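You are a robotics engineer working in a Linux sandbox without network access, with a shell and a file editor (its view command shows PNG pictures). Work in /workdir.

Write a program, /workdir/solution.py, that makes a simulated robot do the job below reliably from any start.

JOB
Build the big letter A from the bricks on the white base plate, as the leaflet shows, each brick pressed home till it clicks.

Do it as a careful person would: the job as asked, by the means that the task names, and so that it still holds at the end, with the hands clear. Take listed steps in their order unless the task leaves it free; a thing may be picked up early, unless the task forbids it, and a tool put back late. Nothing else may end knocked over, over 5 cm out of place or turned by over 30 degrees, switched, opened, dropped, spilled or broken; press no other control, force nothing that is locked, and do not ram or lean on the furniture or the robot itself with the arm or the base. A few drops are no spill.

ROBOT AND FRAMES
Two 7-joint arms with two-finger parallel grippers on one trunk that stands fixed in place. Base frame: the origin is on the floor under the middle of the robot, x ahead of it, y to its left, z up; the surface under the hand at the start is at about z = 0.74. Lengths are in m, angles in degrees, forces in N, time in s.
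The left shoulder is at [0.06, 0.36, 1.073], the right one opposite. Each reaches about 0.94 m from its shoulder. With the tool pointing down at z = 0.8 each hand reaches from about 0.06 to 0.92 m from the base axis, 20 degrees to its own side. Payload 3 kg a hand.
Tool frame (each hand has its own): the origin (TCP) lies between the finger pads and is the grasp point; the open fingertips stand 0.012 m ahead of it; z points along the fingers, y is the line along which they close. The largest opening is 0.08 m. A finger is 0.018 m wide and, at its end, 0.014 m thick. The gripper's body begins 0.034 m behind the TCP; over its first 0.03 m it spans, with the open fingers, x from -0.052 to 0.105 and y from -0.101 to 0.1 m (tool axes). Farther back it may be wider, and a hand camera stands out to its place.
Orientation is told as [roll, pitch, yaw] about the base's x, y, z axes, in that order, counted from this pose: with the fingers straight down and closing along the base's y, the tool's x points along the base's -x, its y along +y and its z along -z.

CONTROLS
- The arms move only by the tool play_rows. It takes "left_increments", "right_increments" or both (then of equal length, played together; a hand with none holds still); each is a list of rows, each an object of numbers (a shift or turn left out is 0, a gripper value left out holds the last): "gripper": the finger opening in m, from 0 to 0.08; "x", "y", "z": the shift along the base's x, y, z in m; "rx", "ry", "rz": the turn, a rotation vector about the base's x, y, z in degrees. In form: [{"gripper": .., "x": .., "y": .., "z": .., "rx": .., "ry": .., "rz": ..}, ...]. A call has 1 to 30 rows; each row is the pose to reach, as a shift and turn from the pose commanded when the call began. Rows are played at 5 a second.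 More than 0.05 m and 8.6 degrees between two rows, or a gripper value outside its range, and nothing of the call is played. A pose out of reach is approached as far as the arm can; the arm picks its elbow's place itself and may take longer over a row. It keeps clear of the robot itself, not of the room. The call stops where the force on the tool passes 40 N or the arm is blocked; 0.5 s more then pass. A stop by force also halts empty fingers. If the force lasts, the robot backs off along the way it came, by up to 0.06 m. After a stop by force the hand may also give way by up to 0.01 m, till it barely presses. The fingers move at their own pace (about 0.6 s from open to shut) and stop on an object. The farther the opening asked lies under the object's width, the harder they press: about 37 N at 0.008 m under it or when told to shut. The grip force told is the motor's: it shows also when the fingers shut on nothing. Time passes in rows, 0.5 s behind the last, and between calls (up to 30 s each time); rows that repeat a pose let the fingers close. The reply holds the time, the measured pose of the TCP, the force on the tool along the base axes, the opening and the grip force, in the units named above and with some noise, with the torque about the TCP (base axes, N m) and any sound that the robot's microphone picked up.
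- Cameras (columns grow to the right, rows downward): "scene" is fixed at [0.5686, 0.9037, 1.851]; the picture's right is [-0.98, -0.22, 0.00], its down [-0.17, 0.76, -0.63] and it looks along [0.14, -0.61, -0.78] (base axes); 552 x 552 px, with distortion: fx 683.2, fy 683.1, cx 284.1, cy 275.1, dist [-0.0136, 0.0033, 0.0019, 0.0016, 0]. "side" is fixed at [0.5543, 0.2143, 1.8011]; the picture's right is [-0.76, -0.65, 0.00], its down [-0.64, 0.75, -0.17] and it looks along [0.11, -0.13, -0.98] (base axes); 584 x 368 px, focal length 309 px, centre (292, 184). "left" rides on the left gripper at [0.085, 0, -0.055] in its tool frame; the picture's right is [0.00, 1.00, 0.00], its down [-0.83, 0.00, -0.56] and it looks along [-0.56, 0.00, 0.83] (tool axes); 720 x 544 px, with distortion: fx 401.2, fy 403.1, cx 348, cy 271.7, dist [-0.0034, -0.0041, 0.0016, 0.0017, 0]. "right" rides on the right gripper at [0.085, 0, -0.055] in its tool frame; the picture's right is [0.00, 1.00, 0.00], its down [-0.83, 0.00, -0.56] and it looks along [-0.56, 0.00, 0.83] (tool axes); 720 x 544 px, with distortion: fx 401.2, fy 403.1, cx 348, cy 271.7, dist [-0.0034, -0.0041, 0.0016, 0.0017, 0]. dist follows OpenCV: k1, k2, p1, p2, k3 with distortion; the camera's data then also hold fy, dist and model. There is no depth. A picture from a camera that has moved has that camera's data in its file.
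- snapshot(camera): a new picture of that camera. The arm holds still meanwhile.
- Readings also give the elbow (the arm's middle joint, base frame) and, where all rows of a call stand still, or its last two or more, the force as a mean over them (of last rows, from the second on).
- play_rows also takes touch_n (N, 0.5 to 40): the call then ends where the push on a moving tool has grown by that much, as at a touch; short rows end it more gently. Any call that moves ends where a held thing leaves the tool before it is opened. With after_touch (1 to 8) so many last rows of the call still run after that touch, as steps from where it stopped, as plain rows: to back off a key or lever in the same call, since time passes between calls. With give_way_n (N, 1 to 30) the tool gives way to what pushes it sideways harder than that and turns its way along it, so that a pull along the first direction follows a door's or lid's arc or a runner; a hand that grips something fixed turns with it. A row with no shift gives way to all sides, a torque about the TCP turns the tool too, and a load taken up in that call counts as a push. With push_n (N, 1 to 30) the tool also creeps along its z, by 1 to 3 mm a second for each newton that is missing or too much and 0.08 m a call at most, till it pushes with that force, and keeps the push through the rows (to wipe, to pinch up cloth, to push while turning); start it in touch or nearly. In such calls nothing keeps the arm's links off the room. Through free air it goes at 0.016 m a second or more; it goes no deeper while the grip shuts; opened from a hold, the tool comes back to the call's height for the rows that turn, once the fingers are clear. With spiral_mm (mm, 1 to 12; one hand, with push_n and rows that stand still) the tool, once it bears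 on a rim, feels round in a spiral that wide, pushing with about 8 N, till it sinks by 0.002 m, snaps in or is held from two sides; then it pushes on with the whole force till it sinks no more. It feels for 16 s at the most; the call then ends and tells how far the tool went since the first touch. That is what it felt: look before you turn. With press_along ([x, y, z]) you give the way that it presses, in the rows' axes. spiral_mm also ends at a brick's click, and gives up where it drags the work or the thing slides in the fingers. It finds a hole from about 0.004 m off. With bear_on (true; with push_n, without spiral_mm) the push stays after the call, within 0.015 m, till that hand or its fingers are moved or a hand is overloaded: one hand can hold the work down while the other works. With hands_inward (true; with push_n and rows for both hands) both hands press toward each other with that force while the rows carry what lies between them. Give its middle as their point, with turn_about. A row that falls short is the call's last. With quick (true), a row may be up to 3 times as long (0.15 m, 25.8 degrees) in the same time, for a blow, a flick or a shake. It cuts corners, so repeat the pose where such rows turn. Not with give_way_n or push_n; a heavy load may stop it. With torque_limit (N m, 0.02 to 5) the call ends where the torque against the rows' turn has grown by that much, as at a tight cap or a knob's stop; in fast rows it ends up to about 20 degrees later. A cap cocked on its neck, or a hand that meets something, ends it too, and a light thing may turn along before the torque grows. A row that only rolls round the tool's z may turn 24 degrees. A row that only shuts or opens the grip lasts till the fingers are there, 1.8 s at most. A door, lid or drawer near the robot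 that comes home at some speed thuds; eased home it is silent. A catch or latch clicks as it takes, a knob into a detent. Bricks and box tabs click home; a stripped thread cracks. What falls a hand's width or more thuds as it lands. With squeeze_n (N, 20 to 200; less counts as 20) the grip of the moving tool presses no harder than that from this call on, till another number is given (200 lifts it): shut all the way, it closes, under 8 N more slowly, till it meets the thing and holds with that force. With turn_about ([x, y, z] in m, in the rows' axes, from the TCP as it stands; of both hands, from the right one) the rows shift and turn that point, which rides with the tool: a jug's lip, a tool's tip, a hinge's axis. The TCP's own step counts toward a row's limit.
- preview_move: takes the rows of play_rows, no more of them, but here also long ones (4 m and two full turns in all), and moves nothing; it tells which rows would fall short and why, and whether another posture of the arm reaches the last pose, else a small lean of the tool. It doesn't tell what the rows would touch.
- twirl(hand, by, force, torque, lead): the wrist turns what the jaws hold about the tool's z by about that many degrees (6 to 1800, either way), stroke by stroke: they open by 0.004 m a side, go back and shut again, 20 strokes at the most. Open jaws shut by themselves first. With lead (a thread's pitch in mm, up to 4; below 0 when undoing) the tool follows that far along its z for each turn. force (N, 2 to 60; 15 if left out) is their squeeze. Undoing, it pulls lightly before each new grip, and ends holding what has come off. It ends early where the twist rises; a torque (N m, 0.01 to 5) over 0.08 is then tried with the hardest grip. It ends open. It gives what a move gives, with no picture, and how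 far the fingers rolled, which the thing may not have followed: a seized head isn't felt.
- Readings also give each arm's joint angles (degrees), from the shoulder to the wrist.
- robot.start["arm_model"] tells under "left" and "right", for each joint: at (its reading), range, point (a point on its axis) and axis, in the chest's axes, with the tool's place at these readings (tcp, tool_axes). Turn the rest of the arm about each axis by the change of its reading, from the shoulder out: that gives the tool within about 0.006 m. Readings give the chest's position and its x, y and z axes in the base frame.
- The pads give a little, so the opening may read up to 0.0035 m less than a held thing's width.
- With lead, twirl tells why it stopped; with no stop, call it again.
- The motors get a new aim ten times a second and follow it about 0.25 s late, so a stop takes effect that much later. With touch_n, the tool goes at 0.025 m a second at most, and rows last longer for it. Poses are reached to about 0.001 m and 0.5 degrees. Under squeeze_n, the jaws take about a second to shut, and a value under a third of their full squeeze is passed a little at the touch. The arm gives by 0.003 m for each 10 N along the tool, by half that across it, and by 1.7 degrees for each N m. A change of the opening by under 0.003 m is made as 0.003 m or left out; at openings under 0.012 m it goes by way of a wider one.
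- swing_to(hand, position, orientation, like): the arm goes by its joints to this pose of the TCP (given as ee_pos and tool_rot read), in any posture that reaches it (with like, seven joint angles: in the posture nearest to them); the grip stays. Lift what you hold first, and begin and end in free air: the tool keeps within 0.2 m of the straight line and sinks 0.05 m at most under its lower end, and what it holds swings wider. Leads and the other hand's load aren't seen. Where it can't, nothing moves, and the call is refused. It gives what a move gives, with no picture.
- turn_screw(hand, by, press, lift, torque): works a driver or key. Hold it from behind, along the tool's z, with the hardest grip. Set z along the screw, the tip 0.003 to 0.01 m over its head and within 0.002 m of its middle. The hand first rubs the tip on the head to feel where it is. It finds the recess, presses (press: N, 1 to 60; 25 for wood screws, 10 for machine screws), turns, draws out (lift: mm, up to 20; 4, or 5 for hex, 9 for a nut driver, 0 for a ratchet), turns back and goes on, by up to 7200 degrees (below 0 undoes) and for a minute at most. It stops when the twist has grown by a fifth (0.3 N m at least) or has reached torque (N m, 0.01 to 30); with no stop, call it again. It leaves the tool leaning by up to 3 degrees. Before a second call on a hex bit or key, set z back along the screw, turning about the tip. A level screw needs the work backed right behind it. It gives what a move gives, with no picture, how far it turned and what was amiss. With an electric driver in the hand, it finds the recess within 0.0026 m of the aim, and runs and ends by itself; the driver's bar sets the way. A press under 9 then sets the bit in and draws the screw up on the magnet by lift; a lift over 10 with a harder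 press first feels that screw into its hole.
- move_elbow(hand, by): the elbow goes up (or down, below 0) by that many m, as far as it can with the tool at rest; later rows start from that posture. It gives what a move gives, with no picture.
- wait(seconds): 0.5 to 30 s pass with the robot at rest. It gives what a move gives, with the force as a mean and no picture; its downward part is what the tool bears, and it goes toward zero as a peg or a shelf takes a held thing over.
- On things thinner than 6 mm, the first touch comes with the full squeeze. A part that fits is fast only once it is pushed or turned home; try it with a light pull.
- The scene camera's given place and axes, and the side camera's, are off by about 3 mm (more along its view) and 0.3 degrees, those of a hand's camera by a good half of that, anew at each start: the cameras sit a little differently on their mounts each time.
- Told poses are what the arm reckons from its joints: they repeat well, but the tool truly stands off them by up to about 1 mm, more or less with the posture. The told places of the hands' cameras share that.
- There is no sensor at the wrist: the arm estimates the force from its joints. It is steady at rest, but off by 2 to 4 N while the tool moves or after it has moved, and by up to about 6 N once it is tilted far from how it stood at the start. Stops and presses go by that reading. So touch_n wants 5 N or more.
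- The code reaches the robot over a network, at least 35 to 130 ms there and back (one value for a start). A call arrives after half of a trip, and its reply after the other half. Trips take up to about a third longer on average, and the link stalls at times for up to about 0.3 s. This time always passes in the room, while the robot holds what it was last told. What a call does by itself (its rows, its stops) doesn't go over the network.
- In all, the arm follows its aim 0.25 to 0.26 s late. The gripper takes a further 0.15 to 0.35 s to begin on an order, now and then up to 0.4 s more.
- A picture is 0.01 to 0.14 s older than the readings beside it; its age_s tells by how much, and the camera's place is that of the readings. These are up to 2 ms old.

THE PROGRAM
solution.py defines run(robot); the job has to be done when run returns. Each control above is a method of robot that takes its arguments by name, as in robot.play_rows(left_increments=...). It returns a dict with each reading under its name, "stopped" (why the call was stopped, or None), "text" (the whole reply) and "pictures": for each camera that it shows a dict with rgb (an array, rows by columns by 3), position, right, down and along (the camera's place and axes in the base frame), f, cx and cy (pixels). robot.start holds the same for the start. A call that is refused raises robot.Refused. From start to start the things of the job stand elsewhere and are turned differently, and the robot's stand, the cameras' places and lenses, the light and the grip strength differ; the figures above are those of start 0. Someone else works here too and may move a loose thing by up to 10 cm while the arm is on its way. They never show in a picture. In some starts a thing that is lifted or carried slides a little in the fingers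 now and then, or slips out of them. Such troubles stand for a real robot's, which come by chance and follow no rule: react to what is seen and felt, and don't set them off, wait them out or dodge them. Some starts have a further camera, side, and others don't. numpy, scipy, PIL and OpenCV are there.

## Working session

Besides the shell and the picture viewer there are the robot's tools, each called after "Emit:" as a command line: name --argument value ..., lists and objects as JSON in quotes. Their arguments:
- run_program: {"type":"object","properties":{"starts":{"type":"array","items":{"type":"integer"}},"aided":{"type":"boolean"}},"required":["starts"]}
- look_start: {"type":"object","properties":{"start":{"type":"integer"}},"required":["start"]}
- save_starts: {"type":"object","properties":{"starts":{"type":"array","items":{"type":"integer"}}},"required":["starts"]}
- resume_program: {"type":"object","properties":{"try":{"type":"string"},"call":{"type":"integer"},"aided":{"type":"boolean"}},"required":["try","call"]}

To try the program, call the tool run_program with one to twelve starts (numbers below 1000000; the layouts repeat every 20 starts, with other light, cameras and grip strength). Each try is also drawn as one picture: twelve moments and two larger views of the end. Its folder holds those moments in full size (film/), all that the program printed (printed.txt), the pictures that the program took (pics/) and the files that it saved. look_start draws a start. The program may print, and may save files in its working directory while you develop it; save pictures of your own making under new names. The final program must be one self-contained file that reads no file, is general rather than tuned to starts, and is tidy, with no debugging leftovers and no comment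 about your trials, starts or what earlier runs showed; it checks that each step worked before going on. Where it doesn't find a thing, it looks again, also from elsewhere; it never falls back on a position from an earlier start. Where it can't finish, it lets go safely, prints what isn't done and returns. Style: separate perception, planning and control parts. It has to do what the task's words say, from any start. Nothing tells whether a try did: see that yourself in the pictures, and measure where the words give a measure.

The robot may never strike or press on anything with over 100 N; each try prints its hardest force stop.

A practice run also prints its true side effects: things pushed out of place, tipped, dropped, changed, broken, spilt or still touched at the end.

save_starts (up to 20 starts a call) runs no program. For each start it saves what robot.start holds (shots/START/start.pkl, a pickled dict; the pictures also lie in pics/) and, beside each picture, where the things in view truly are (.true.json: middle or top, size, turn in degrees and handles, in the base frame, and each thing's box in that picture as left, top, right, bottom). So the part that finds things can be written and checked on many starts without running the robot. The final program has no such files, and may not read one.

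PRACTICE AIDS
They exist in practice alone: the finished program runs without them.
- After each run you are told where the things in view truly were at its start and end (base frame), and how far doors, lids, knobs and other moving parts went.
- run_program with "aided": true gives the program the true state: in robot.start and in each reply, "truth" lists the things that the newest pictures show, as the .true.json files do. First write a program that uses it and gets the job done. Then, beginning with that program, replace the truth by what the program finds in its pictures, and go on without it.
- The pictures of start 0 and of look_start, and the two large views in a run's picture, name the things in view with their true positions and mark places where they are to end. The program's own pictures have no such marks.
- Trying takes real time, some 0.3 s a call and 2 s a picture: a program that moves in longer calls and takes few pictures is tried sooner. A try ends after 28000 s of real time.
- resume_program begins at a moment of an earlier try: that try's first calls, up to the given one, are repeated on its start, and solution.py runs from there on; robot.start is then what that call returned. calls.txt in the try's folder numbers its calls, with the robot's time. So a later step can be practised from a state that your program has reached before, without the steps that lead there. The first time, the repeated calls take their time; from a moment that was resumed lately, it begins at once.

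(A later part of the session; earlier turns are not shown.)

Emit:
run_program --starts '[60,63,68,74,76,53,57,58,59]'

```text
start 60: the program ran to its end; ended at 557 s after 445 calls; force stops 0; side effects: none; picture: runs/025_start60/film.png
truly, at the start (base frame, m): white base plate middle [0.741, 0.083, 0.745], turned 36.0 degrees; blue two-by-three brick middle [0.707, -0.214, 0.757], turned -108.0 degrees; blue two-by-three brick middle [0.641, -0.117, 0.757], turned -95.0 degrees; orange two-by-three brick middle [0.709, -0.314, 0.757], turned -117.0 degrees; orange two-by-three brick middle [0.582, 0.445, 0.757], turned -90.0 degrees; red two-by-three brick middle [0.625, -0.197, 0.757], turned -103.0 degrees; red two-by-three brick middle [0.724, -0.134, 0.757], turned -95.0 degrees; green two-by-three brick middle [0.676, 0.287, 0.757], turned -81.0 degrees; green two-by-three brick middle [0.587, 0.363, 0.757], turned -82.0 degrees; yellow two-by-ten brick middle [0.753, 0.406, 0.757], turned -87.0 degrees; blue two-by-three brick middle [0.671, 0.369, 0.757], turned -86.0 degrees; blue two-by-three brick middle [0.666, 0.451, 0.757], turned -84.0 degrees; orange two-by-three brick middle [0.773, -0.311, 0.757], turned -108.0 degrees; orange two-by-three brick middle [0.608, -0.277, 0.757], turned -101.0 degrees; pink two-by-six brick middle [0.799, -0.184, 0.757], turned -105.0 degrees; pink two-by-two sloped brick middle [0.592, 0.282, 0.757], turned -81.0 degrees
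truly, at the end (base frame, m): white base plate middle [0.739, 0.087, 0.745], turned 35.0 degrees; blue two-by-three brick middle [0.772, 0.11, 0.854], turned -145.0 degrees; blue two-by-three brick middle [0.798, 0.128, 0.758], turned 35.0 degrees; orange two-by-three brick middle [0.772, 0.11, 0.873], turned -145.0 degrees; orange two-by-three brick middle [0.68, 0.046, 0.777], turned -145.0 degrees; red two-by-three brick middle [0.693, 0.055, 0.796], turned -145.0 degrees; red two-by-three brick middle [0.785, 0.119, 0.796], turned 35.0 degrees; green two-by-three brick middle [0.785, 0.119, 0.816], turned -145.0 degrees; green two-by-three brick middle [0.693, 0.055, 0.816], turned -145.0 degrees; yellow two-by-ten brick middle [0.739, 0.087, 0.835], turned -145.0 degrees; blue two-by-three brick middle [0.68, 0.046, 0.758], turned -145.0 degrees; blue two-by-three brick middle [0.706, 0.064, 0.854], turned -145.0 degrees; orange two-by-three brick middle [0.706, 0.064, 0.873], turned -145.0 degrees; orange two-by-three brick middle [0.798, 0.128, 0.777], turned -145.0 degrees; pink two-by-six brick middle [0.739, 0.087, 0.893], turned -145.0 degrees; pink two-by-two sloped brick middle [0.726, 0.078, 0.912], turned -145.0 degrees
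The letter A is built.

start 63: the program ran to its end; ended at 555 s after 449 calls; force stops 0; side effects: none; picture: runs/025_start63/film.png
truly, at the start (base frame, m): white base plate middle [0.606, -0.004, 0.745], turned -26.0 degrees; blue two-by-three brick middle [0.497, -0.267, 0.757], turned -117.0 degrees; blue two-by-three brick middle [0.456, -0.183, 0.757], turned -93.0 degrees; orange two-by-three brick middle [0.493, -0.349, 0.757], turned 103.0 degrees; orange two-by-three brick middle [0.461, 0.41, 0.757], turned -87.0 degrees; red two-by-three brick middle [0.442, -0.263, 0.757], turned -101.0 degrees; red two-by-three brick middle [0.539, -0.197, 0.757], turned -93.0 degrees; green two-by-three brick middle [0.564, 0.257, 0.757], turned -78.0 degrees; green two-by-three brick middle [0.471, 0.328, 0.757], turned -78.0 degrees; yellow two-by-ten brick middle [0.634, 0.38, 0.757], turned -84.0 degrees; blue two-by-three brick middle [0.538, 0.344, 0.757], turned -175.0 degrees; blue two-by-three brick middle [0.544, 0.419, 0.757], turned -81.0 degrees; orange two-by-three brick middle [0.594, -0.373, 0.757], turned -106.0 degrees; orange two-by-three brick middle [0.428, -0.344, 0.757], turned -99.0 degrees; pink two-by-six brick middle [0.616, -0.245, 0.757], turned -103.0 degrees; pink two-by-two sloped brick middle [0.48, 0.247, 0.757], turned -78.0 degrees
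truly, at the end (base frame, m): white base plate middle [0.607, -0.005, 0.745], turned -26.0 degrees; blue two-by-three brick middle [0.571, 0.012, 0.854], turned -26.0 degrees; blue two-by-three brick middle [0.643, -0.022, 0.854], turned -26.0 degrees; orange two-by-three brick middle [0.542, 0.026, 0.777], turned 154.0 degrees; orange two-by-three brick middle [0.672, -0.037, 0.777], turned -26.0 degrees; red two-by-three brick middle [0.557, 0.019, 0.796], turned -26.0 degrees; red two-by-three brick middle [0.658, -0.03, 0.796], turned -26.0 degrees; green two-by-three brick middle [0.557, 0.019, 0.816], turned -26.0 degrees; green two-by-three brick middle [0.658, -0.03, 0.816], turned -26.0 degrees; yellow two-by-ten brick middle [0.607, -0.005, 0.835], turned -26.0 degrees; blue two-by-three brick middle [0.672, -0.037, 0.758], turned 154.0 degrees; blue two-by-three brick middle [0.542, 0.026, 0.758], turned -26.0 degrees; orange two-by-three brick middle [0.571, 0.012, 0.873], turned -26.0 degrees; orange two-by-three brick middle [0.643, -0.022, 0.873], turned -26.0 degrees; pink two-by-six brick middle [0.607, -0.005, 0.893], turned -26.0 degrees; pink two-by-two sloped brick middle [0.593, 0.002, 0.912], turned 154.0 degrees
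Setback: the yellow 2x10 brick can't be built in as it is held.
The letter A is built.

start 68: the program ran to its end; ended at 529 s after 435 calls; force stops 0; side effects: none; picture: runs/025_start68/film.png
truly, at the start (base frame, m): white base plate middle [0.626, 0.005, 0.745], turned -95.0 degrees; blue two-by-three brick middle [0.581, -0.279, 0.757], turned -90.0 degrees; blue two-by-three brick middle [0.489, -0.207, 0.757], turned -77.0 degrees; orange two-by-three brick middle [0.59, -0.361, 0.757], turned -82.0 degrees; orange two-by-three brick middle [0.483, 0.403, 0.757], turned -99.0 degrees; red two-by-three brick middle [0.498, -0.288, 0.757], turned -85.0 degrees; red two-by-three brick middle [0.573, -0.198, 0.757], turned -77.0 degrees; green two-by-three brick middle [0.553, 0.232, 0.757], turned -89.0 degrees; green two-by-three brick middle [0.476, 0.321, 0.757], turned -90.0 degrees; yellow two-by-ten brick middle [0.646, 0.339, 0.757], turned -95.0 degrees; blue two-by-three brick middle [0.565, 0.323, 0.757], turned -89.0 degrees; blue two-by-three brick middle [0.567, 0.396, 0.757], turned -92.0 degrees; orange two-by-three brick middle [0.674, -0.352, 0.757], turned -90.0 degrees; orange two-by-three brick middle [0.506, -0.37, 0.757], turned -83.0 degrees; pink two-by-six brick middle [0.66, -0.223, 0.757], turned -87.0 degrees; pink two-by-two sloped brick middle [0.469, 0.24, 0.757], turned -90.0 degrees
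truly, at the end (base frame, m): white base plate middle [0.623, 0.004, 0.745], turned -94.0 degrees; blue two-by-three brick middle [0.62, -0.036, 0.854], turned -94.0 degrees; blue two-by-three brick middle [0.626, 0.044, 0.854], turned -94.0 degrees; orange two-by-three brick middle [0.626, 0.044, 0.873], turned -94.0 degrees; orange two-by-three brick middle [0.618, -0.068, 0.777], turned -95.0 degrees; red two-by-three brick middle [0.628, 0.06, 0.796], turned -94.0 degrees; red two-by-three brick middle [0.619, -0.052, 0.796], turned -94.0 degrees; green two-by-three brick middle [0.628, 0.06, 0.816], turned -94.0 degrees; green two-by-three brick middle [0.619, -0.052, 0.816], turned -94.0 degrees; yellow two-by-ten brick middle [0.623, 0.004, 0.835], turned -94.0 degrees; blue two-by-three brick middle [0.618, -0.068, 0.758], turned -94.0 degrees; blue two-by-three brick middle [0.629, 0.076, 0.758], turned -94.0 degrees; orange two-by-three brick middle [0.62, -0.036, 0.873], turned -94.0 degrees; orange two-by-three brick middle [0.629, 0.076, 0.777], turned -94.0 degrees; pink two-by-six brick middle [0.623, 0.004, 0.893], turned -94.0 degrees; pink two-by-two sloped brick middle [0.622, -0.012, 0.912], turned -94.0 degrees
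The letter A is built.

start 74: the program ran to its end; ended at 645 s after 562 calls; force stops 0; side effects: none; picture: runs/025_start74/film.png
truly, at the start (base frame, m): white base plate middle [0.768, 0.067, 0.745], turned 142.0 degrees; blue two-by-three brick middle [0.723, -0.284, 0.757], turned -33.0 degrees; blue two-by-three brick middle [0.596, -0.227, 0.757], turned -65.0 degrees; orange two-by-three brick middle [0.727, -0.357, 0.757], turned -70.0 degrees; orange two-by-three brick middle [0.591, 0.416, 0.757], turned -87.0 degrees; red two-by-three brick middle [0.622, -0.305, 0.757], turned -73.0 degrees; red two-by-three brick middle [0.676, -0.201, 0.757], turned -65.0 degrees; green two-by-three brick middle [0.693, 0.262, 0.757], turned -78.0 degrees; green two-by-three brick middle [0.6, 0.334, 0.757], turned -79.0 degrees; yellow two-by-ten brick middle [0.763, 0.385, 0.757], turned -84.0 degrees; blue two-by-three brick middle [0.665, 0.348, 0.757], turned 53.0 degrees; blue two-by-three brick middle [0.674, 0.425, 0.757], turned -81.0 degrees; orange two-by-three brick middle [0.807, -0.331, 0.757], turned -78.0 degrees; orange two-by-three brick middle [0.647, -0.383, 0.757], turned -71.0 degrees; pink two-by-six brick middle [0.767, -0.208, 0.757], turned -75.0 degrees; pink two-by-two sloped brick middle [0.609, 0.253, 0.757], turned -78.0 degrees
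truly, at the end (base frame, m): white base plate middle [0.773, 0.068, 0.745], turned 142.0 degrees; blue two-by-three brick middle [0.742, 0.093, 0.854], turned -38.0 degrees; blue two-by-three brick middle [0.805, 0.043, 0.854], turned -38.0 degrees; orange two-by-three brick middle [0.805, 0.043, 0.873], turned -38.0 degrees; orange two-by-three brick middle [0.83, 0.023, 0.777], turned -38.0 degrees; red two-by-three brick middle [0.817, 0.033, 0.796], turned -38.0 degrees; red two-by-three brick middle [0.729, 0.102, 0.796], turned -38.0 degrees; green two-by-three brick middle [0.729, 0.102, 0.816], turned -38.0 degrees; green two-by-three brick middle [0.817, 0.033, 0.816], turned -38.0 degrees; yellow two-by-ten brick middle [0.773, 0.068, 0.835], turned -38.0 degrees; blue two-by-three brick middle [0.717, 0.112, 0.758], turned 142.0 degrees; blue two-by-three brick middle [0.83, 0.023, 0.758], turned -38.0 degrees; orange two-by-three brick middle [0.742, 0.093, 0.873], turned -38.0 degrees; orange two-by-three brick middle [0.717, 0.112, 0.777], turned -38.0 degrees; pink two-by-six brick middle [0.774, 0.068, 0.893], turned -38.0 degrees; pink two-by-two sloped brick middle [0.761, 0.078, 0.912], turned 142.0 degrees
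Setback: no way was found to take a yellow 2x10 brick.
The letter A is built.

start 76: the program ran to its end; ended at 612 s after 529 calls; force stops 0; side effects: none; picture: runs/025_start76/film.png
truly, at the start (base frame, m): white base plate middle [0.707, -0.098, 0.745], turned 145.0 degrees; blue two-by-three brick middle [0.609, -0.366, 0.757], turned 95.0 degrees; blue two-by-three brick middle [0.537, -0.305, 0.757], turned -76.0 degrees; orange two-by-three brick middle [0.65, -0.441, 0.757], turned 48.0 degrees; orange two-by-three brick middle [0.6, 0.324, 0.757], turned -115.0 degrees; red two-by-three brick middle [0.546, -0.386, 0.757], turned -84.0 degrees; red two-by-three brick middle [0.62, -0.295, 0.757], turned -77.0 degrees; green two-by-three brick middle [0.62, 0.141, 0.757], turned -105.0 degrees; green two-by-three brick middle [0.57, 0.248, 0.757], turned -106.0 degrees; yellow two-by-ten brick middle [0.739, 0.218, 0.757], turned -111.0 degrees; blue two-by-three brick middle [0.649, 0.218, 0.757], turned -111.0 degrees; blue two-by-three brick middle [0.678, 0.294, 0.757], turned -108.0 degrees; orange two-by-three brick middle [0.722, -0.449, 0.757], turned -90.0 degrees; orange two-by-three brick middle [0.555, -0.468, 0.757], turned -83.0 degrees; pink two-by-six brick middle [0.708, -0.319, 0.757], turned -87.0 degrees; pink two-by-two sloped brick middle [0.541, 0.171, 0.757], turned -106.0 degrees
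truly, at the end (base frame, m): white base plate middle [0.714, -0.099, 0.745], turned 144.0 degrees; blue two-by-three brick middle [0.656, -0.056, 0.758], turned 144.0 degrees; blue two-by-three brick middle [0.772, -0.141, 0.758], turned -36.0 degrees; orange two-by-three brick middle [0.772, -0.141, 0.777], turned -36.0 degrees; orange two-by-three brick middle [0.682, -0.075, 0.873], turned -36.0 degrees; red two-by-three brick middle [0.669, -0.066, 0.796], turned -36.0 degrees; red two-by-three brick middle [0.759, -0.132, 0.796], turned -36.0 degrees; green two-by-three brick middle [0.759, -0.131, 0.816], turned -36.0 degrees; green two-by-three brick middle [0.669, -0.065, 0.816], turned -36.0 degrees; yellow two-by-ten brick middle [0.714, -0.098, 0.835], turned -36.0 degrees; blue two-by-three brick middle [0.682, -0.075, 0.854], turned -36.0 degrees; blue two-by-three brick middle [0.747, -0.122, 0.854], turned -36.0 degrees; orange two-by-three brick middle [0.656, -0.056, 0.777], turned -36.0 degrees; orange two-by-three brick middle [0.747, -0.122, 0.873], turned -36.0 degrees; pink two-by-six brick middle [0.714, -0.098, 0.893], turned -36.0 degrees; pink two-by-two sloped brick middle [0.702, -0.089, 0.912], turned 144.0 degrees
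The letter A is built.

start 53: the program ran to its end; ended at 559 s after 484 calls; force stops 1, the hardest at 40 N; side effects: none; picture: runs/025_start53/film.png
truly, at the start (base frame, m): white base plate middle [0.495, -0.062, 0.745], turned 153.0 degrees; blue two-by-three brick middle [0.501, -0.39, 0.757], turned -146.0 degrees; blue two-by-three brick middle [0.391, -0.296, 0.757], turned -76.0 degrees; orange two-by-three brick middle [0.527, -0.457, 0.757], turned 111.0 degrees; orange two-by-three brick middle [0.407, 0.314, 0.757], turned -103.0 degrees; red two-by-three brick middle [0.402, -0.377, 0.757], turned -84.0 degrees; red two-by-three brick middle [0.475, -0.285, 0.757], turned -76.0 degrees; green two-by-three brick middle [0.464, 0.139, 0.757], turned -93.0 degrees; green two-by-three brick middle [0.394, 0.233, 0.757], turned -94.0 degrees; yellow two-by-ten brick middle [0.565, 0.239, 0.757], turned -99.0 degrees; blue two-by-three brick middle [0.455, 0.223, 0.757], turned 36.0 degrees; blue two-by-three brick middle [0.49, 0.301, 0.757], turned -96.0 degrees; orange two-by-three brick middle [0.579, -0.437, 0.757], turned -89.0 degrees; orange two-by-three brick middle [0.412, -0.459, 0.757], turned -82.0 degrees; pink two-by-six brick middle [0.562, -0.308, 0.757], turned -86.0 degrees; pink two-by-two sloped brick middle [0.381, 0.152, 0.757], turned -94.0 degrees
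truly, at the end (base frame, m): white base plate middle [0.493, -0.067, 0.745], turned 153.0 degrees; blue two-by-three brick middle [0.557, -0.1, 0.758], turned 153.0 degrees; blue two-by-three brick middle [0.429, -0.034, 0.758], turned -27.0 degrees; orange two-by-three brick middle [0.457, -0.049, 0.873], turned 153.0 degrees; orange two-by-three brick middle [0.429, -0.034, 0.777], turned -27.0 degrees; red two-by-three brick middle [0.543, -0.093, 0.796], turned -27.0 degrees; red two-by-three brick middle [0.443, -0.042, 0.796], turned -27.0 degrees; green two-by-three brick middle [0.543, -0.093, 0.816], turned -27.0 degrees; green two-by-three brick middle [0.443, -0.042, 0.816], turned -27.0 degrees; yellow two-by-ten brick middle [0.493, -0.067, 0.835], turned -27.0 degrees; blue two-by-three brick middle [0.528, -0.085, 0.854], turned -27.0 degrees; blue two-by-three brick middle [0.457, -0.049, 0.854], turned -27.0 degrees; orange two-by-three brick middle [0.528, -0.085, 0.873], turned -27.0 degrees; orange two-by-three brick middle [0.557, -0.1, 0.777], turned -27.0 degrees; pink two-by-six brick middle [0.493, -0.067, 0.893], turned -27.0 degrees; pink two-by-two sloped brick middle [0.479, -0.06, 0.912], turned 153.0 degrees
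The letter A is built.

start 57: the program ran to its end; ended at 532 s after 458 calls; force stops 0; side effects: none; picture: runs/025_start57/film.png
truly, at the start (base frame, m): white base plate middle [0.591, -0.166, 0.745], turned -157.0 degrees; blue two-by-three brick middle [0.558, -0.427, 0.757], turned -103.0 degrees; blue two-by-three brick middle [0.483, -0.337, 0.757], turned -89.0 degrees; orange two-by-three brick middle [0.549, -0.509, 0.757], turned -94.0 degrees; orange two-by-three brick middle [0.503, 0.244, 0.757], turned -100.0 degrees; red two-by-three brick middle [0.474, -0.418, 0.757], turned -97.0 degrees; red two-by-three brick middle [0.567, -0.346, 0.757], turned -90.0 degrees; green two-by-three brick middle [0.57, 0.072, 0.757], turned -90.0 degrees; green two-by-three brick middle [0.495, 0.163, 0.757], turned -91.0 degrees; yellow two-by-ten brick middle [0.665, 0.177, 0.757], turned -96.0 degrees; blue two-by-three brick middle [0.554, 0.164, 0.757], turned 92.0 degrees; blue two-by-three brick middle [0.586, 0.236, 0.757], turned -93.0 degrees; orange two-by-three brick middle [0.632, -0.518, 0.757], turned -102.0 degrees; orange two-by-three brick middle [0.465, -0.5, 0.757], turned -96.0 degrees; pink two-by-six brick middle [0.647, -0.389, 0.757], turned -99.0 degrees; pink two-by-two sloped brick middle [0.486, 0.081, 0.757], turned -91.0 degrees
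truly, at the end (base frame, m): white base plate middle [0.589, -0.166, 0.745], turned -160.0 degrees; blue two-by-three brick middle [0.521, -0.191, 0.758], turned -160.0 degrees; blue two-by-three brick middle [0.656, -0.141, 0.758], turned -160.0 degrees; orange two-by-three brick middle [0.551, -0.18, 0.873], turned -160.0 degrees; orange two-by-three brick middle [0.626, -0.152, 0.873], turned -159.0 degrees; red two-by-three brick middle [0.641, -0.147, 0.796], turned -160.0 degrees; red two-by-three brick middle [0.536, -0.186, 0.796], turned -160.0 degrees; green two-by-three brick middle [0.536, -0.186, 0.816], turned -160.0 degrees; green two-by-three brick middle [0.641, -0.147, 0.816], turned -160.0 degrees; yellow two-by-ten brick middle [0.589, -0.166, 0.835], turned -160.0 degrees; blue two-by-three brick middle [0.551, -0.18, 0.854], turned 20.0 degrees; blue two-by-three brick middle [0.626, -0.152, 0.854], turned -159.0 degrees; orange two-by-three brick middle [0.521, -0.191, 0.777], turned -160.0 degrees; orange two-by-three brick middle [0.656, -0.141, 0.777], turned -160.0 degrees; pink two-by-six brick middle [0.589, -0.166, 0.893], turned -159.0 degrees; pink two-by-two sloped brick middle [0.604, -0.161, 0.912], turned 20.0 degrees
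The letter A is built.

start 58: the program ran to its end; ended at 528 s after 429 calls; force stops 0; side effects: none; picture: runs/025_start58/film.png
truly, at the start (base frame, m): white base plate middle [0.695, 0.031, 0.745], turned 21.0 degrees; blue two-by-three brick middle [0.611, -0.282, 0.757], turned -98.0 degrees; blue two-by-three brick middle [0.53, -0.197, 0.757], turned -85.0 degrees; orange two-by-three brick middle [0.637, -0.352, 0.757], turned 70.0 degrees; orange two-by-three brick middle [0.561, 0.385, 0.757], turned -86.0 degrees; red two-by-three brick middle [0.527, -0.279, 0.757], turned -93.0 degrees; red two-by-three brick middle [0.614, -0.2, 0.757], turned -85.0 degrees; green two-by-three brick middle [0.666, 0.234, 0.757], turned -77.0 degrees; green two-by-three brick middle [0.572, 0.304, 0.757], turned -78.0 degrees; yellow two-by-ten brick middle [0.734, 0.358, 0.757], turned -83.0 degrees; blue two-by-three brick middle [0.66, 0.297, 0.757], turned 95.0 degrees; blue two-by-three brick middle [0.644, 0.396, 0.757], turned -80.0 degrees; orange two-by-three brick middle [0.692, -0.367, 0.757], turned -98.0 degrees; orange two-by-three brick middle [0.524, -0.361, 0.757], turned -91.0 degrees; pink two-by-six brick middle [0.696, -0.237, 0.757], turned -95.0 degrees; pink two-by-two sloped brick middle [0.583, 0.223, 0.757], turned -77.0 degrees
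truly, at the end (base frame, m): white base plate middle [0.7, 0.03, 0.745], turned 22.0 degrees; blue two-by-three brick middle [0.737, 0.045, 0.854], turned -158.0 degrees; blue two-by-three brick middle [0.663, 0.015, 0.854], turned -158.0 degrees; orange two-by-three brick middle [0.737, 0.045, 0.873], turned 22.0 degrees; orange two-by-three brick middle [0.766, 0.057, 0.777], turned -158.0 degrees; red two-by-three brick middle [0.648, 0.009, 0.796], turned -158.0 degrees; red two-by-three brick middle [0.752, 0.051, 0.796], turned -158.0 degrees; green two-by-three brick middle [0.648, 0.009, 0.816], turned -158.0 degrees; green two-by-three brick middle [0.752, 0.051, 0.816], turned -158.0 degrees; yellow two-by-ten brick middle [0.7, 0.03, 0.835], turned -158.0 degrees; blue two-by-three brick middle [0.766, 0.057, 0.758], turned 22.0 degrees; blue two-by-three brick middle [0.633, 0.003, 0.758], turned -158.0 degrees; orange two-by-three brick middle [0.663, 0.015, 0.873], turned -158.0 degrees; orange two-by-three brick middle [0.633, 0.003, 0.777], turned -158.0 degrees; pink two-by-six brick middle [0.7, 0.03, 0.893], turned -158.0 degrees; pink two-by-two sloped brick middle [0.715, 0.036, 0.912], turned 22.0 degrees
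The letter A is built.

start 59: the program ran to its end; ended at 538 s after 446 calls; force stops 0; side effects: none; picture: runs/025_start59/film.png
truly, at the start (base frame, m): white base plate middle [0.719, -0.007, 0.745], turned 10.0 degrees; blue two-by-three brick middle [0.669, -0.275, 0.757], turned 178.0 degrees; blue two-by-three brick middle [0.607, -0.176, 0.757], turned -92.0 degrees; orange two-by-three brick middle [0.635, -0.347, 0.757], turned 5.0 degrees; orange two-by-three brick middle [0.592, 0.405, 0.757], turned -99.0 degrees; red two-by-three brick middle [0.594, -0.257, 0.757], turned -100.0 degrees; red two-by-three brick middle [0.69, -0.189, 0.757], turned -93.0 degrees; green two-by-three brick middle [0.662, 0.234, 0.757], turned -89.0 degrees; green two-by-three brick middle [0.585, 0.323, 0.757], turned -90.0 degrees; yellow two-by-ten brick middle [0.755, 0.341, 0.757], turned -95.0 degrees; blue two-by-three brick middle [0.653, 0.322, 0.757], turned -12.0 degrees; blue two-by-three brick middle [0.676, 0.398, 0.757], turned -93.0 degrees; orange two-by-three brick middle [0.746, -0.365, 0.757], turned -105.0 degrees; orange two-by-three brick middle [0.581, -0.338, 0.757], turned -98.0 degrees; pink two-by-six brick middle [0.767, -0.236, 0.757], turned -102.0 degrees; pink two-by-two sloped brick middle [0.578, 0.242, 0.757], turned -90.0 degrees
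truly, at the end (base frame, m): white base plate middle [0.712, -0.008, 0.745], turned 10.0 degrees; blue two-by-three brick middle [0.783, 0.004, 0.758], turned -170.0 degrees; blue two-by-three brick middle [0.752, -0.001, 0.854], turned -170.0 degrees; orange two-by-three brick middle [0.783, 0.004, 0.777], turned 10.0 degrees; orange two-by-three brick middle [0.752, -0.002, 0.873], turned 10.0 degrees; red two-by-three brick middle [0.767, 0.001, 0.796], turned -170.0 degrees; red two-by-three brick middle [0.657, -0.017, 0.796], turned -170.0 degrees; green two-by-three brick middle [0.767, 0.001, 0.816], turned 10.0 degrees; green two-by-three brick middle [0.657, -0.017, 0.816], turned -170.0 degrees; yellow two-by-ten brick middle [0.712, -0.008, 0.835], turned -170.0 degrees; blue two-by-three brick middle [0.641, -0.02, 0.758], turned 10.0 degrees; blue two-by-three brick middle [0.673, -0.015, 0.854], turned -170.0 degrees; orange two-by-three brick middle [0.641, -0.02, 0.777], turned -170.0 degrees; orange two-by-three brick middle [0.673, -0.015, 0.873], turned -170.0 degrees; pink two-by-six brick middle [0.712, -0.008, 0.893], turned -170.0 degrees; pink two-by-two sloped brick middle [0.697, -0.011, 0.912], turned -170.0 degrees
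The letter A is built.
```

```bash
cd /workdir; for s in 60 63 68 74 76 53 57 58 59; do echo "== $s"; grep -E "MISSED|SETBACK|STOP|stop|SLID|short|gone|lost|wound|refused|not as aimed|LAY|opening|stayed" runs/025_start$s/notes.txt | cut -c1-230; done
```

```text
== 60
[87] orange 2x3 brick: right LAY cost 6.4 open 0.056 hold [ 0.  0. 18.] from [ 0.609 -0.276  0.763] tilt 18 to [ 0.824 -0.014  0.758] tilt 18 up [0. 0. 1.]
    laid               [0.2 0.3 0.4] [-0.  0.  0.] [ 1.9  0.3 -2. ] stop
[98]     unwound [-32.9, -8.8, -2.0, 131.9, -0.5, 56.8, 0.3]
[100]     short 1.5 0.3 
[156]     SLID 1.8 [-0.5  0.   1.7] [-0.  -0.1  0. ]
[237]     stayed? 181 0.009 0.106
    touch              [-0.3 -0.9  4.4] [-0.   0.2  0.1] [-1.   0.3  0.4] stop
    touch              [0.7 0.7 3.9] [ 0.1 -0.1 -0.1] [ 1.  -0.5  1.2] stop
    touch              [-0.  -0.   1.7] [0.1 0.1 0.1] [-1.1  0.6  1.6] stop
[343]     short 1.7 0.1 
    touch              [-0.3  0.4 -0.3] [-0.1 -0.2  0.2] [ 1.6  1.3 -0.2] stop
    touch              [ 0.4 -0.2 -1.3] [ 0.1  0.4 -0. ] [ 2.  -1.1 -1.4] stop
[431]     SLID 2.4 [0.  0.  2.4] [ 0.  0. -0.]
[445]     short 2.0 0.1 
== 63
[20]     SLID 3.2 [-0.2  0.   3.1] [ 0.  -0.1 -0. ]
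[32]     short 1.7 0.2 
[124]     short 1.6 0.2 
[207]     unwound [-34.2, -8.8, -0.8, 132.0, -0.1, 56.7, 0.3]
[211]     left hand would fall short: row 13, 14, 15, 16, 17 (row 13: the arm would meet the other arm; short by 0.031 m and 3.0 degrees; no clear posture reaches the last pose from here)
[212]     left hand would fall short: row 23, 24, 25, 26, 27, 28, 29, 30 (row 23: the arm would meet the other arm; short by 0.01 m and 4.0 degrees; no clear posture reaches the last pose from here)
[212] SETBACK the yellow 2x10 brick can't be built in as it is held
    laid               [ 0.9 -0.3  0. ] [ 0.1 -0.2 -0.4] [ 2.9 -0.7  0.1] stop
[243]     stayed? 306 0.017 0.113
    touch              [-0.2 -0.3  4. ] [0.  0.1 0. ] [ 1.  -0.1 -0.5] stop
    touch              [-0.1 -0.4  4.6] [-0.  -0.1  0.1] [ 3.6 -0.4  1.2] stop
    touch              [ 0.2 -0.   1.3] [-0.1  0.2  0. ] [ 1.9 -0.5 -0.9] stop
[281]     SLID 3.3 [-0.1  0.   3.3] [ 0. -0. -0.]
    touch              [-0.1 -0.1  0.4] [-0.1 -0.3 -0. ] [-0.2 -0.9  1.6] stop
    touch              [0.6 0.3 0.4] [ 0.2  0.2 -0. ] [ 1.  -0.7  0.7] stop
[435]     SLID 1.7 [-0.1  0.  -1.7] [ 0.  0. -0.]
== 68
[19]     short 1.5 0.3 
[157]     SLID 4.4 [-0.1  0.1  4.4] [ 0. -0.  0.]
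[212]     stayed? 265 0.007 0.082
    touch              [-0.4 -0.5  3.7] [ 0.1 -0.1  0.1] [-0.2 -1.2 -1.4] stop
    touch              [0.4 0.5 4.1] [-0.1  0.1 -0. ] [ 0.4  1.7 -1.1] stop
    touch              [-0.2  0.2  1.2] [-0.1 -0.2 -0.3] [-0.4 -0.5 -1.2] stop
[238]     unwound [-33.1, -8.8, -1.8, 131.9, -0.6, 56.8, 0.7]
    touch              [0.3 0.1 0.4] [-0.2  0.   0. ] [-1.5  0.3 -0.2] stop
[357]     short 1.5 0.1 
[358]     stayed? 664 0.015 0.109
    touch              [-0.1  0.5  3.3] [-0.1  0.  -0. ] [ 0.6  0.8 -0.9] stop
    touch              [0.6 0.2 3.5] [0.1 0.1 0. ] [-0.2  0.5  0.9] stop
    touch              [-0.4 -0.4  0.7] [ 0.1 -0.3 -0. ] [-0.9  0.7  1.1] stop
[383]     short 1.7 0.1 
[396]     SLID 2.6 [-0.1  0.1  2.5] [-0.  0.  0.]
== 74
[58]     short 1.7 0.2 
[68]     short 1.5 0.2 
[70]     short 1.8 0.2 
[81]     unwound [-33.1, -8.8, -1.8, 132.0, -0.2, 56.6, 0.4]
[116]     short 1.9 0.3 
[128]     stayed? 1067 0.174 0.037
[128] MISSED
[219] SETBACK no way was found to take a yellow 2x10 brick
[242]     stayed? 241 0.232 0.063
[242] MISSED
[253]     stayed? 233 0.202 0.076
[253] MISSED
[265]     stayed? 239 0.086 0.047
[265] MISSED
[277]     stayed? 237 0.089 0.046
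[277] MISSED
[288]     stayed? 239 0.076 0.050
[288] MISSED
[310]     stayed? 230 0.020 0.141
    touch              [ 0.3 -0.3  3.9] [-0.   0.4  0.1] [-2.  -0.9  0.1] stop
[321]     short 2.0 0.1 
    touch              [-0.6 -0.1  4.3] [ 0.1 -0.5 -0.1] [-1.4 -0.8 -0.9] stop
    touch              [-0.1 -0.1  1.4] [0.1 0.3 0. ] [-1.7 -0.7 -2.8] stop
[347]     short 1.7 0.2 
[361]     short 2.0 0.2 
[386]     not as aimed at stage 1: fresh True 0.085 8
[438] pink 2x6 brick: right LAY cost 0.2 open 0.056 hold [ 0.  0. 18.] from [ 0.767 -0.207  0.762] tilt 0 to [ 0.66  -0.255  0.763] tilt 0 up [0. 0. 1.]
    laid               [ 0.9 -0.  -0.2] [-0.   0.  -0.1] [-1.4  0.3  0. ] stop
[471]     stayed? 321 0.021 0.234
    touch              [-0.1  0.2  2.6] [ 0.  -0.1  0. ] [-0.1 -2.1 -1.3] stop
    touch              [ 0.5 -0.1  3.5] [-0.   0.2  0.2] [-1.3 -0.2  0.2] stop
    touch              [-0.  -0.4  0.5] [ 0.  -0.1 -0.4] [-2.6  0.9 -1.1] stop
[526] pink sloped 2x2 brick: left LAY cost 0.3 open 0.056 hold [-5.  0. 18.] from [0.608 0.257 0.762] tilt 2 to [0.64  0.3   0.763] tilt 0 up [0. 0. 1.]
    laid               [-0.1  0.1  0.2] [-0.1 -0.1  0. ] [-0.5 -2.2  0.8] stop
[562]     short 1.9 0.2 
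== 76
[38]     stayed? 309 0.148 0.031
[38] MISSED
[74]     stayed? 762 0.174 0.031
[74] MISSED
[87]     stayed? 756 0.150 0.028
[87] MISSED
[146]     stayed? 816 0.190 0.032
[146] MISSED
[205]     stayed? 759 0.196 0.033
[205] MISSED
[219]     stayed? 754 0.186 0.057
[219] MISSED
    touch              [-0.2  0.2  0.2] [-0.1  0.1  0.1] [ 0.5 -0.6 -0.2] stop
    touch              [ 0.5 -0.5  0.6] [ 0.2  0.1 -0. ] [ 0.7  0.1 -0.4] stop
[322]     not as aimed at stage 1: fresh True 0.082 3
[368]     short 1.7 0.2 
[392]     stayed? 930 0.138 0.039
[392] MISSED
[406]     short 1.8 0.4 
[429]     unwound [-33.1, -8.8, -1.8, 132.0, -0.6, 56.7, 0.5]
[453]     stayed? 579 0.008 0.121
    touch              [0.2 0.  2.8] [0.1 0.3 0. ] [0.1 0.4 1.6] stop
    touch              [-0.4 -0.2  3.5] [ 0.  -0.3  0. ] [0.4 1.1 1.3] stop
    touch              [0.4 0.5 1. ] [-0.1  0.1 -0. ] [0.8 0.9 2.6] stop
[492]     SLID 1.5 [ 0.1 -0.1 -1.5] [-0.  0.  0.]
== 53
[10]     short 2.0 0.1 
[57]     stayed? 752 0.180 0.057
[57] MISSED
[117]     unwound [-33.5, -8.7, -1.3, 131.9, -0.6, 56.7, 0.4]
[123]     target gone
[240]     stayed? 231 0.086 0.041
[240] MISSED
[252]     stayed? 231 0.026 0.070
    touch              [-0.3 -0.4  3. ] [0.  0.2 0. ] [1.4 0.1 2.8] stop
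    touch              [0.  0.2 3.2] [ 0.  0. -0.] [0.4 0.5 3.2] stop
    touch              [-0.1  0.3  1. ] [-0.1 -0.2  0. ] [1.1 0.1 3.5] stop
    touch              [0.3 0.6 0.4] [-0.   0.1 -0. ] [-1.6 -0.3  0.9] stop
[397]     STOP stopped in row 2 (right hand): the force on the tool passed its limit at 40 N (the readings are from after the
    pressed            [0.5 0.9 0.2] [-0.1 -0.  -0. ] [0.2 0.3 1.2] stop
    touch              [0.3 0.3 0.4] [-0.2 -0.1 -0. ] [0.2 0.1 0.7] stop
[431]     stayed? 928 0.130 0.048
[431] MISSED
[457]     SLID 1.6 [-0.1  0.1 -1. ] [ 0.2 -1.5  0. ]
    touch              [ 0.3 -0.7  0.8] [-0.1 -0.1 -0.1] [1.3 1.3 3.2] stop
== 57
[193]     unwound [-33.6, -8.8, -1.4, 132.0, -0.2, 56.7, 0.2]
[216]     stayed? 76 0.009 0.048
    touch              [-0.   0.3  3.3] [ 0.1  0.2 -0. ] [-1.5  0.3  0.1] stop
    touch              [ 0.2 -0.4  4.3] [ 0.1  0.  -0.1] [0.1 1.3 0.5] stop
    touch              [ 0.3 -0.9  1.4] [ 0.2 -0.3  0.2] [-0.1  0.7 -0.3] stop
    touch              [-0.1  0.3  1.1] [-0.1  0.5 -0.2] [0.5 1.6 0.5] stop
    touch              [ 0.1 -0.1  0.8] [-0.1 -0.   0. ] [-0.2 -0.1  0.3] stop
[284]     target gone
[336]     short 1.6 0.2 
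[382]     stayed? 549 0.014 0.148
    touch              [-0.4  0.1  3.5] [-0.4  0.2  0. ] [ 2.9  0.9 -0.7] stop
    touch              [0.2 0.1 3.1] [ 0.3  0.  -0.4] [2.3 3.2 2. ] stop
    touch              [0.2 0.1 0.7] [ 0.1 -0.2  0.1] [ 0.9  2.2 -1.2] stop
== 58
[101]     short 1.7 0.4 
[147]     unwound [-33.6, -8.8, -1.4, 132.0, -0.2, 56.6, 0.1]
[183]     SLID 3.7 [-0.   0.   2.2] [ 0.2 -3.1 -0.2]
    touch              [ 0.2 -0.2  0.6] [-0.1  0.2  0. ] [ 0.5  2.2 -0.9] stop
[213]     SLID 2.7 [-0.   0.   2.7] [ 0.  -0.   0.1]
[223]     stayed? 71 0.009 0.085
    touch              [-0.4  0.1  3. ] [-0.2 -0.1 -0.2] [-0.1  2.1  0.1] stop
    touch              [ 0.4 -0.5  3.7] [-0.1 -0.   0. ] [-1.   1.8  0.6] stop
    touch              [0.2 0.2 0.5] [ 0.4 -0.1 -0. ] [ 0.6  3.2 -2.3] stop
[261]     SLID 1.8 [-1.7 -0.1 -0.4] [-0.  0.  0.]
[306]     short 1.5 0.1 
    touch              [-0.2  0.1  0.1] [-0.1  0.1 -0.3] [ 2.  -3.3  0.5] stop
    touch              [-0.3 -0.1  0.5] [0.2 0.1 0.3] [ 1.  -1.8  0.9] stop
[380]     short 1.8 0.1 
== 59
[153]     target gone
[224]     stayed? 229 0.148 0.092
[224] MISSED
[235]     stayed? 312 0.012 0.129
    touch              [ 0.2 -0.   3.2] [-0.1  0.3 -0. ] [1.3 1.3 2.1] stop
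    touch              [0.2 0.9 3.2] [ 0.3  0.1 -0.1] [0.9 1.  2.3] stop
    touch              [-0.4 -0.2  0.8] [-0.1 -0.2  0.1] [0.2 2.3 1.3] stop
[331]     unwound [-33.5, -8.8, -1.4, 132.0, -0.3, 56.7, 0.2]
    touch              [-0.3 -0.1  0.6] [-0.   0.1  0.1] [ 0.8  1.7 -0.3] stop
    touch              [-0.1  0.1  1.4] [ 0.1 -0.  -0.2] [-0.7  0.7  0.7] stop
[446]     unwound [-34.0, -8.7, -1.0, 131.9, -0.1, 56.8, 0.0]
```

View /workdir/runs/025_start74/film.png

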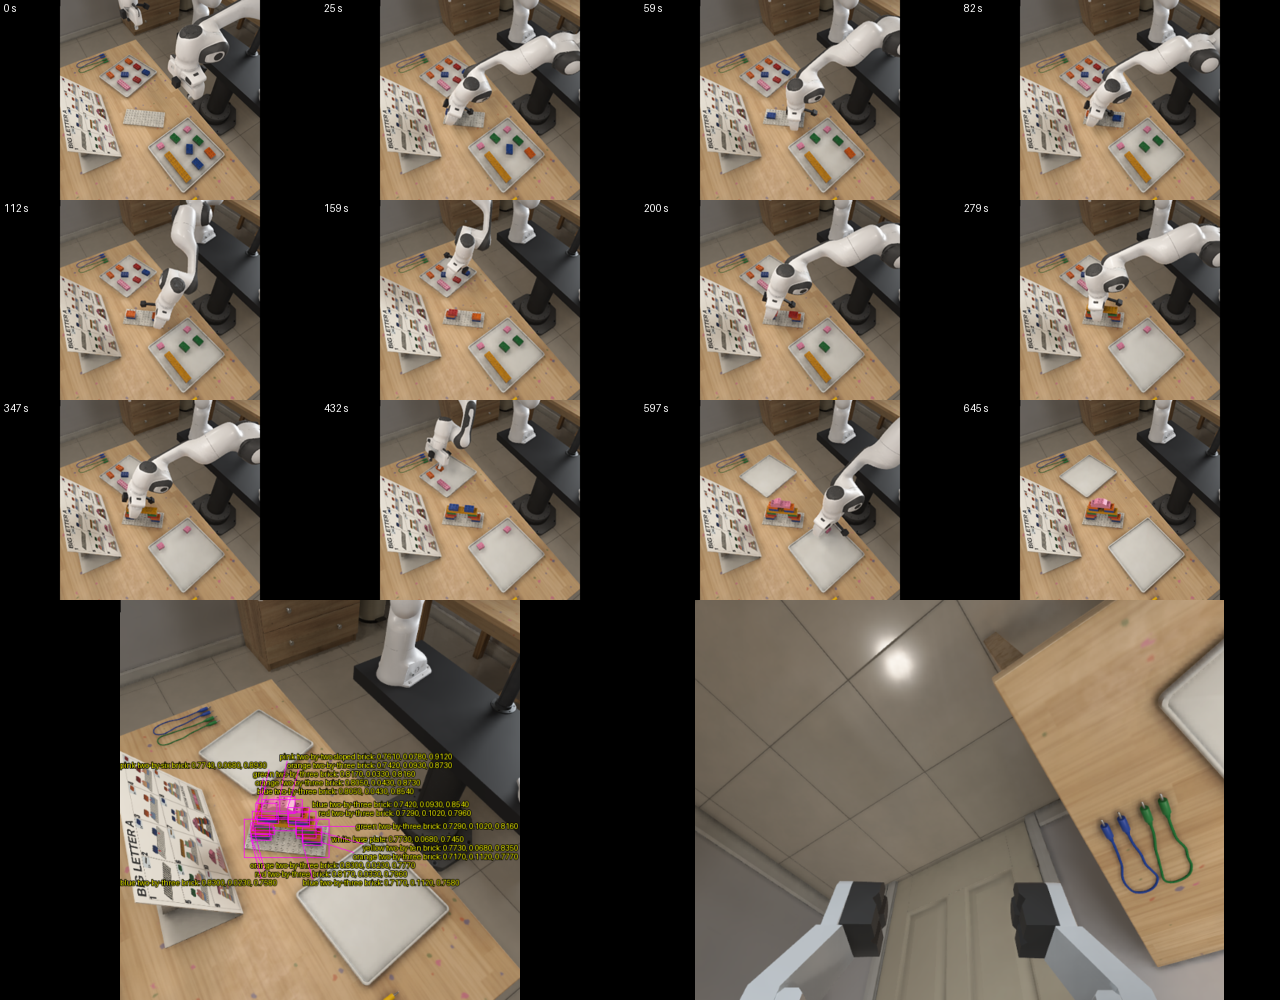

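```bash
cd /workdir && sed -n '/^\[219\]/,/^\[347\]/p' runs/025_start74/notes.txt | cut -c1-200; grep -B12 -A3 '^\[219\] SETBACK' runs/025_start74/notes.txt | cut -c1-200
```

```text
[219]     find_build 0.94 [ 0.7 -0.2 -1. ]
[219] SETBACK no way was found to take a yellow 2x10 brick
[227] yellow 2x10 brick: left BUILD cost 1.0 open 0.056 hold [ 0.  0. 18.] from [0.764 0.385 0.763] tilt 0 to [0.772 0.064 0.842] tilt 0
[233]     follow 0.91 482 [ 0.1  0.8 -0.8] 0.1
    ready: seen seat - aimed (tool axes) [-1.72  0.8   1.1 ] [-0.09  0.79 -0.22] hits 145 0.74
    above              [-0.4  0.   6.6] [-0.2  0.2 -0. ] [-1.1 -1.6 -0.8] 
    pressed            [ 0.8 -0.8  5.3] [ 0.1 -0.3 -0. ] [-3.2 -0.7 20.5] 
    eased              [ 0.7 -0.7  5.3] [ 0.  -0.2 -0. ] [-1.9 -0.5  0.6] 
    after: held True build False
[242]     stayed? 241 0.232 0.063
[242] MISSED
[244]     follow 0.88 409 [ 0. -0.  1.] 0.6
    ready: seen seat - aimed (tool axes) [-1.6   0.43  1.21] [ 0.07  0.76 -0.18] hits 129 0.72
    above              [-0.   0.2  5.9] [ 0.1 -0.1 -0. ] [-1.  -0.9 -1.1] 
    pressed            [ 0.9 -0.5  5.2] [-0.1 -0.4 -0. ] [-4.5  0.4 21. ] 
    eased              [ 0.9 -0.3  5.2] [-0.  -0.3 -0. ] [-3.  -1.5 -0.5] 
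    after: held True build False
[253]     stayed? 233 0.202 0.076
[253] MISSED
[255]     follow 0.87 408 [-0.2 -0.   0.7] 0.5
    ready: held True build False
    above              [-0.2  0.1  6.4] [-0.2 -0.1 -0.1] [-1.9 -1.5 -1.8] 
    pressed            [ 0.2 -0.1  4.7] [-0.  -0.4 -0.1] [-4.9 -2.  16.8] 
    pressed            [ 0.3 -0.1  4.6] [-0.1 -0.5 -0.1] [-7.3 -1.  21.8] 
    eased              [ 0.3 -0.1  4.6] [-0.  -0.4 -0.1] [-2.4 -2.1 -2.1] 
    after: held True build False
[265]     stayed? 239 0.086 0.047
[265] MISSED
[267]     follow 0.92 491 [ 0.4 -0.5  0.2] 0.2
    ready: seen seat - aimed (tool axes) [-1.31  0.63  1.1 ] [ 0.07  0.53 -0.27] hits 171 0.76
    above              [0.4 0.1 6.4] [-0.  -0.2 -0.2] [-1.1 -2.2 -2. ] 
    pressed            [ 0.5 -0.7  5.3] [-0.1 -0.5  0.2] [-3.4  0.1 18.4] 
    pressed            [ 0.6 -0.7  5.3] [-0.1 -0.5  0.2] [-4.5  0.3 21. ] 
    eased              [ 0.6 -0.6  5.3] [-0.1 -0.5  0.2] [ 0.7 -1.9 -0.9] 
    after: held True build False
[277]     stayed? 237 0.089 0.046
[277] MISSED
[279]     follow 0.88 413 [0.1 0.1 1. ] 0.4
    ready: held True build False
    above              [-0.4 -0.2  6.6] [ 0.2 -0.1 -0.2] [-1.1 -1.6 -0.9] 
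    pressed            [ 0.5 -0.5  5.2] [-0.2 -0.2  0.2] [-4.3 -1.2 20.7] 
    eased              [ 0.2 -0.4  5.2] [-0.1 -0.2  0.2] [-1.2 -2.1  1.3] 
    after: held True build False
[288]     stayed? 239 0.076 0.050
[288] MISSED
[290]     follow 0.6 281 [0.3 0.1 0.1] 0.9
[292]     view left [0.7  0.06 1.04] missing ['yellow2x10']
[293]     find_build None None
[295]     view left [0.7  0.14 1.04] missing ['yellow2x10']
[296]     find_build 0.88 [-0.2 -1.2  0.3]
[299]     follow 0.94 514 [-0.1  1.1  0.5] 0.3
    ready: held True build False
    above              [-0.1  0.5  6.7] [-0.1 -0.2 -0.1] [-2.4 -0.7 -1.1] 
    pressed            [0.1 0.4 3.7] [-0.1 -0.4 -0.2] [-1.5 -1.3 17.5] 
    pressed            [0.2 0.4 3.5] [-0.3 -0.  -0.1] [-3.4 -1.6 19.4] 
    pressed            [0.3 0.4 3.5] [-0.3 -0.  -0.1] [-4.3 -1.3 20.9] 
    eased              [0.3 0.4 3.5] [-0.4 -0.1 -0.1] [-1.8 -1.7 -1.4] 
    after: held True build False
[310]     stayed? 230 0.020 0.141
    touch              [ 0.3 -0.3  3.9] [-0.   0.4  0.1] [-2.  -0.9  0.1] stop
    pressed            [-0.1 -0.2  3.6] [-0.   0.2  0.1] [-3.4 -1.3 18.2] 
    pressed            [ 0.2 -0.3  1.3] [ 0.  -0.1  0.1] [-2.5 -2.2 24.8] 
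    pressed            [ 0.3 -0.3  1.3] [-0.  -0.   0.1] [-7.1 -0.3 34.7] 
[321]     short 2.0 0.1 
    touch              [-0.6 -0.1  4.3] [ 0.1 -0.5 -0.1] [-1.4 -0.8 -0.9] stop
    pressed            [-0.9  0.1  3.1] [ 0.  -0.2 -0.1] [-2.8 -1.6 18.6] 
    pressed            [-1.5  0.4  0.3] [-0.1 -0.4 -0.1] [-4.3 -0.6 23.3] 
    pressed            [-1.3  0.4  0.3] [-0.  -0.3 -0.1] [-8.   2.7 34.3] 
    touch              [-0.1 -0.1  1.4] [0.1 0.3 0. ] [-1.7 -0.7 -2.8] stop
    pressed            [-0.1  0.1  1.2] [-0.1  0.2 -0. ] [-2.7 -1.6 16. ] 
[332]     heard click in play_rows
    pressed            [ 0.2 -0.   0.6] [-0.2 -0.1 -0. ] [-8.3  0.6 27.3] 
[335]     follow 0.94 977 [1.7 0.8 0.5] 0.2
[335]     newest: 0.94 0.95 0.95
[342] blue 2x3 brick: left BUILD cost 7.2 open 0.056 hold [ 0.  0. 20.] from [ 0.597 -0.228  0.765] tilt 20 to [0.806 0.041 0.863] tilt 20
[347]     short 1.7 0.2 
[205]     heard click in play_rows
    pressed            [ 0.  -0.2  0.5] [ 0.1 -0.2  0.2] [ 1.7 -1.6 12.3] 
    eased              [-0.1 -0.1  0.5] [ 0.1 -0.2  0.2] [-0.7 -1.4  0.7] 
    after: seen seat - tool (tool axes) [ 0.28 -0.02  0.1 ] [0.25 0.21 0.12] hits 703 0.91
[210]     follow 0.96 1291 [-0.3 -0.1  0.1] 0.0
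[210]     newest: 0.96 0.94 1.00
[212]     view left [0.5  0.27 1.08] missing ['yellow2x10']
[213]     find_build 0.96 [-0.5 -1.1  1. ]
[215]     view right [ 0.5  -0.27  1.08] missing ['yellow2x10']
[216]     find_build 0.99 [-0.4  0.2  0.6]
[218]     view left [0.62 0.2  1.08] missing ['yellow2x10']
[219]     find_build 0.94 [ 0.7 -0.2 -1. ]
[219] SETBACK no way was found to take a yellow 2x10 brick
[227] yellow 2x10 brick: left BUILD cost 1.0 open 0.056 hold [ 0.  0. 18.] from [0.764 0.385 0.763] tilt 0 to [0.772 0.064 0.842] tilt 0
[233]     follow 0.91 482 [ 0.1  0.8 -0.8] 0.1
    ready: seen seat - aimed (tool axes) [-1.72  0.8   1.1 ] [-0.09  0.79 -0.22] hits 145 0.74
```

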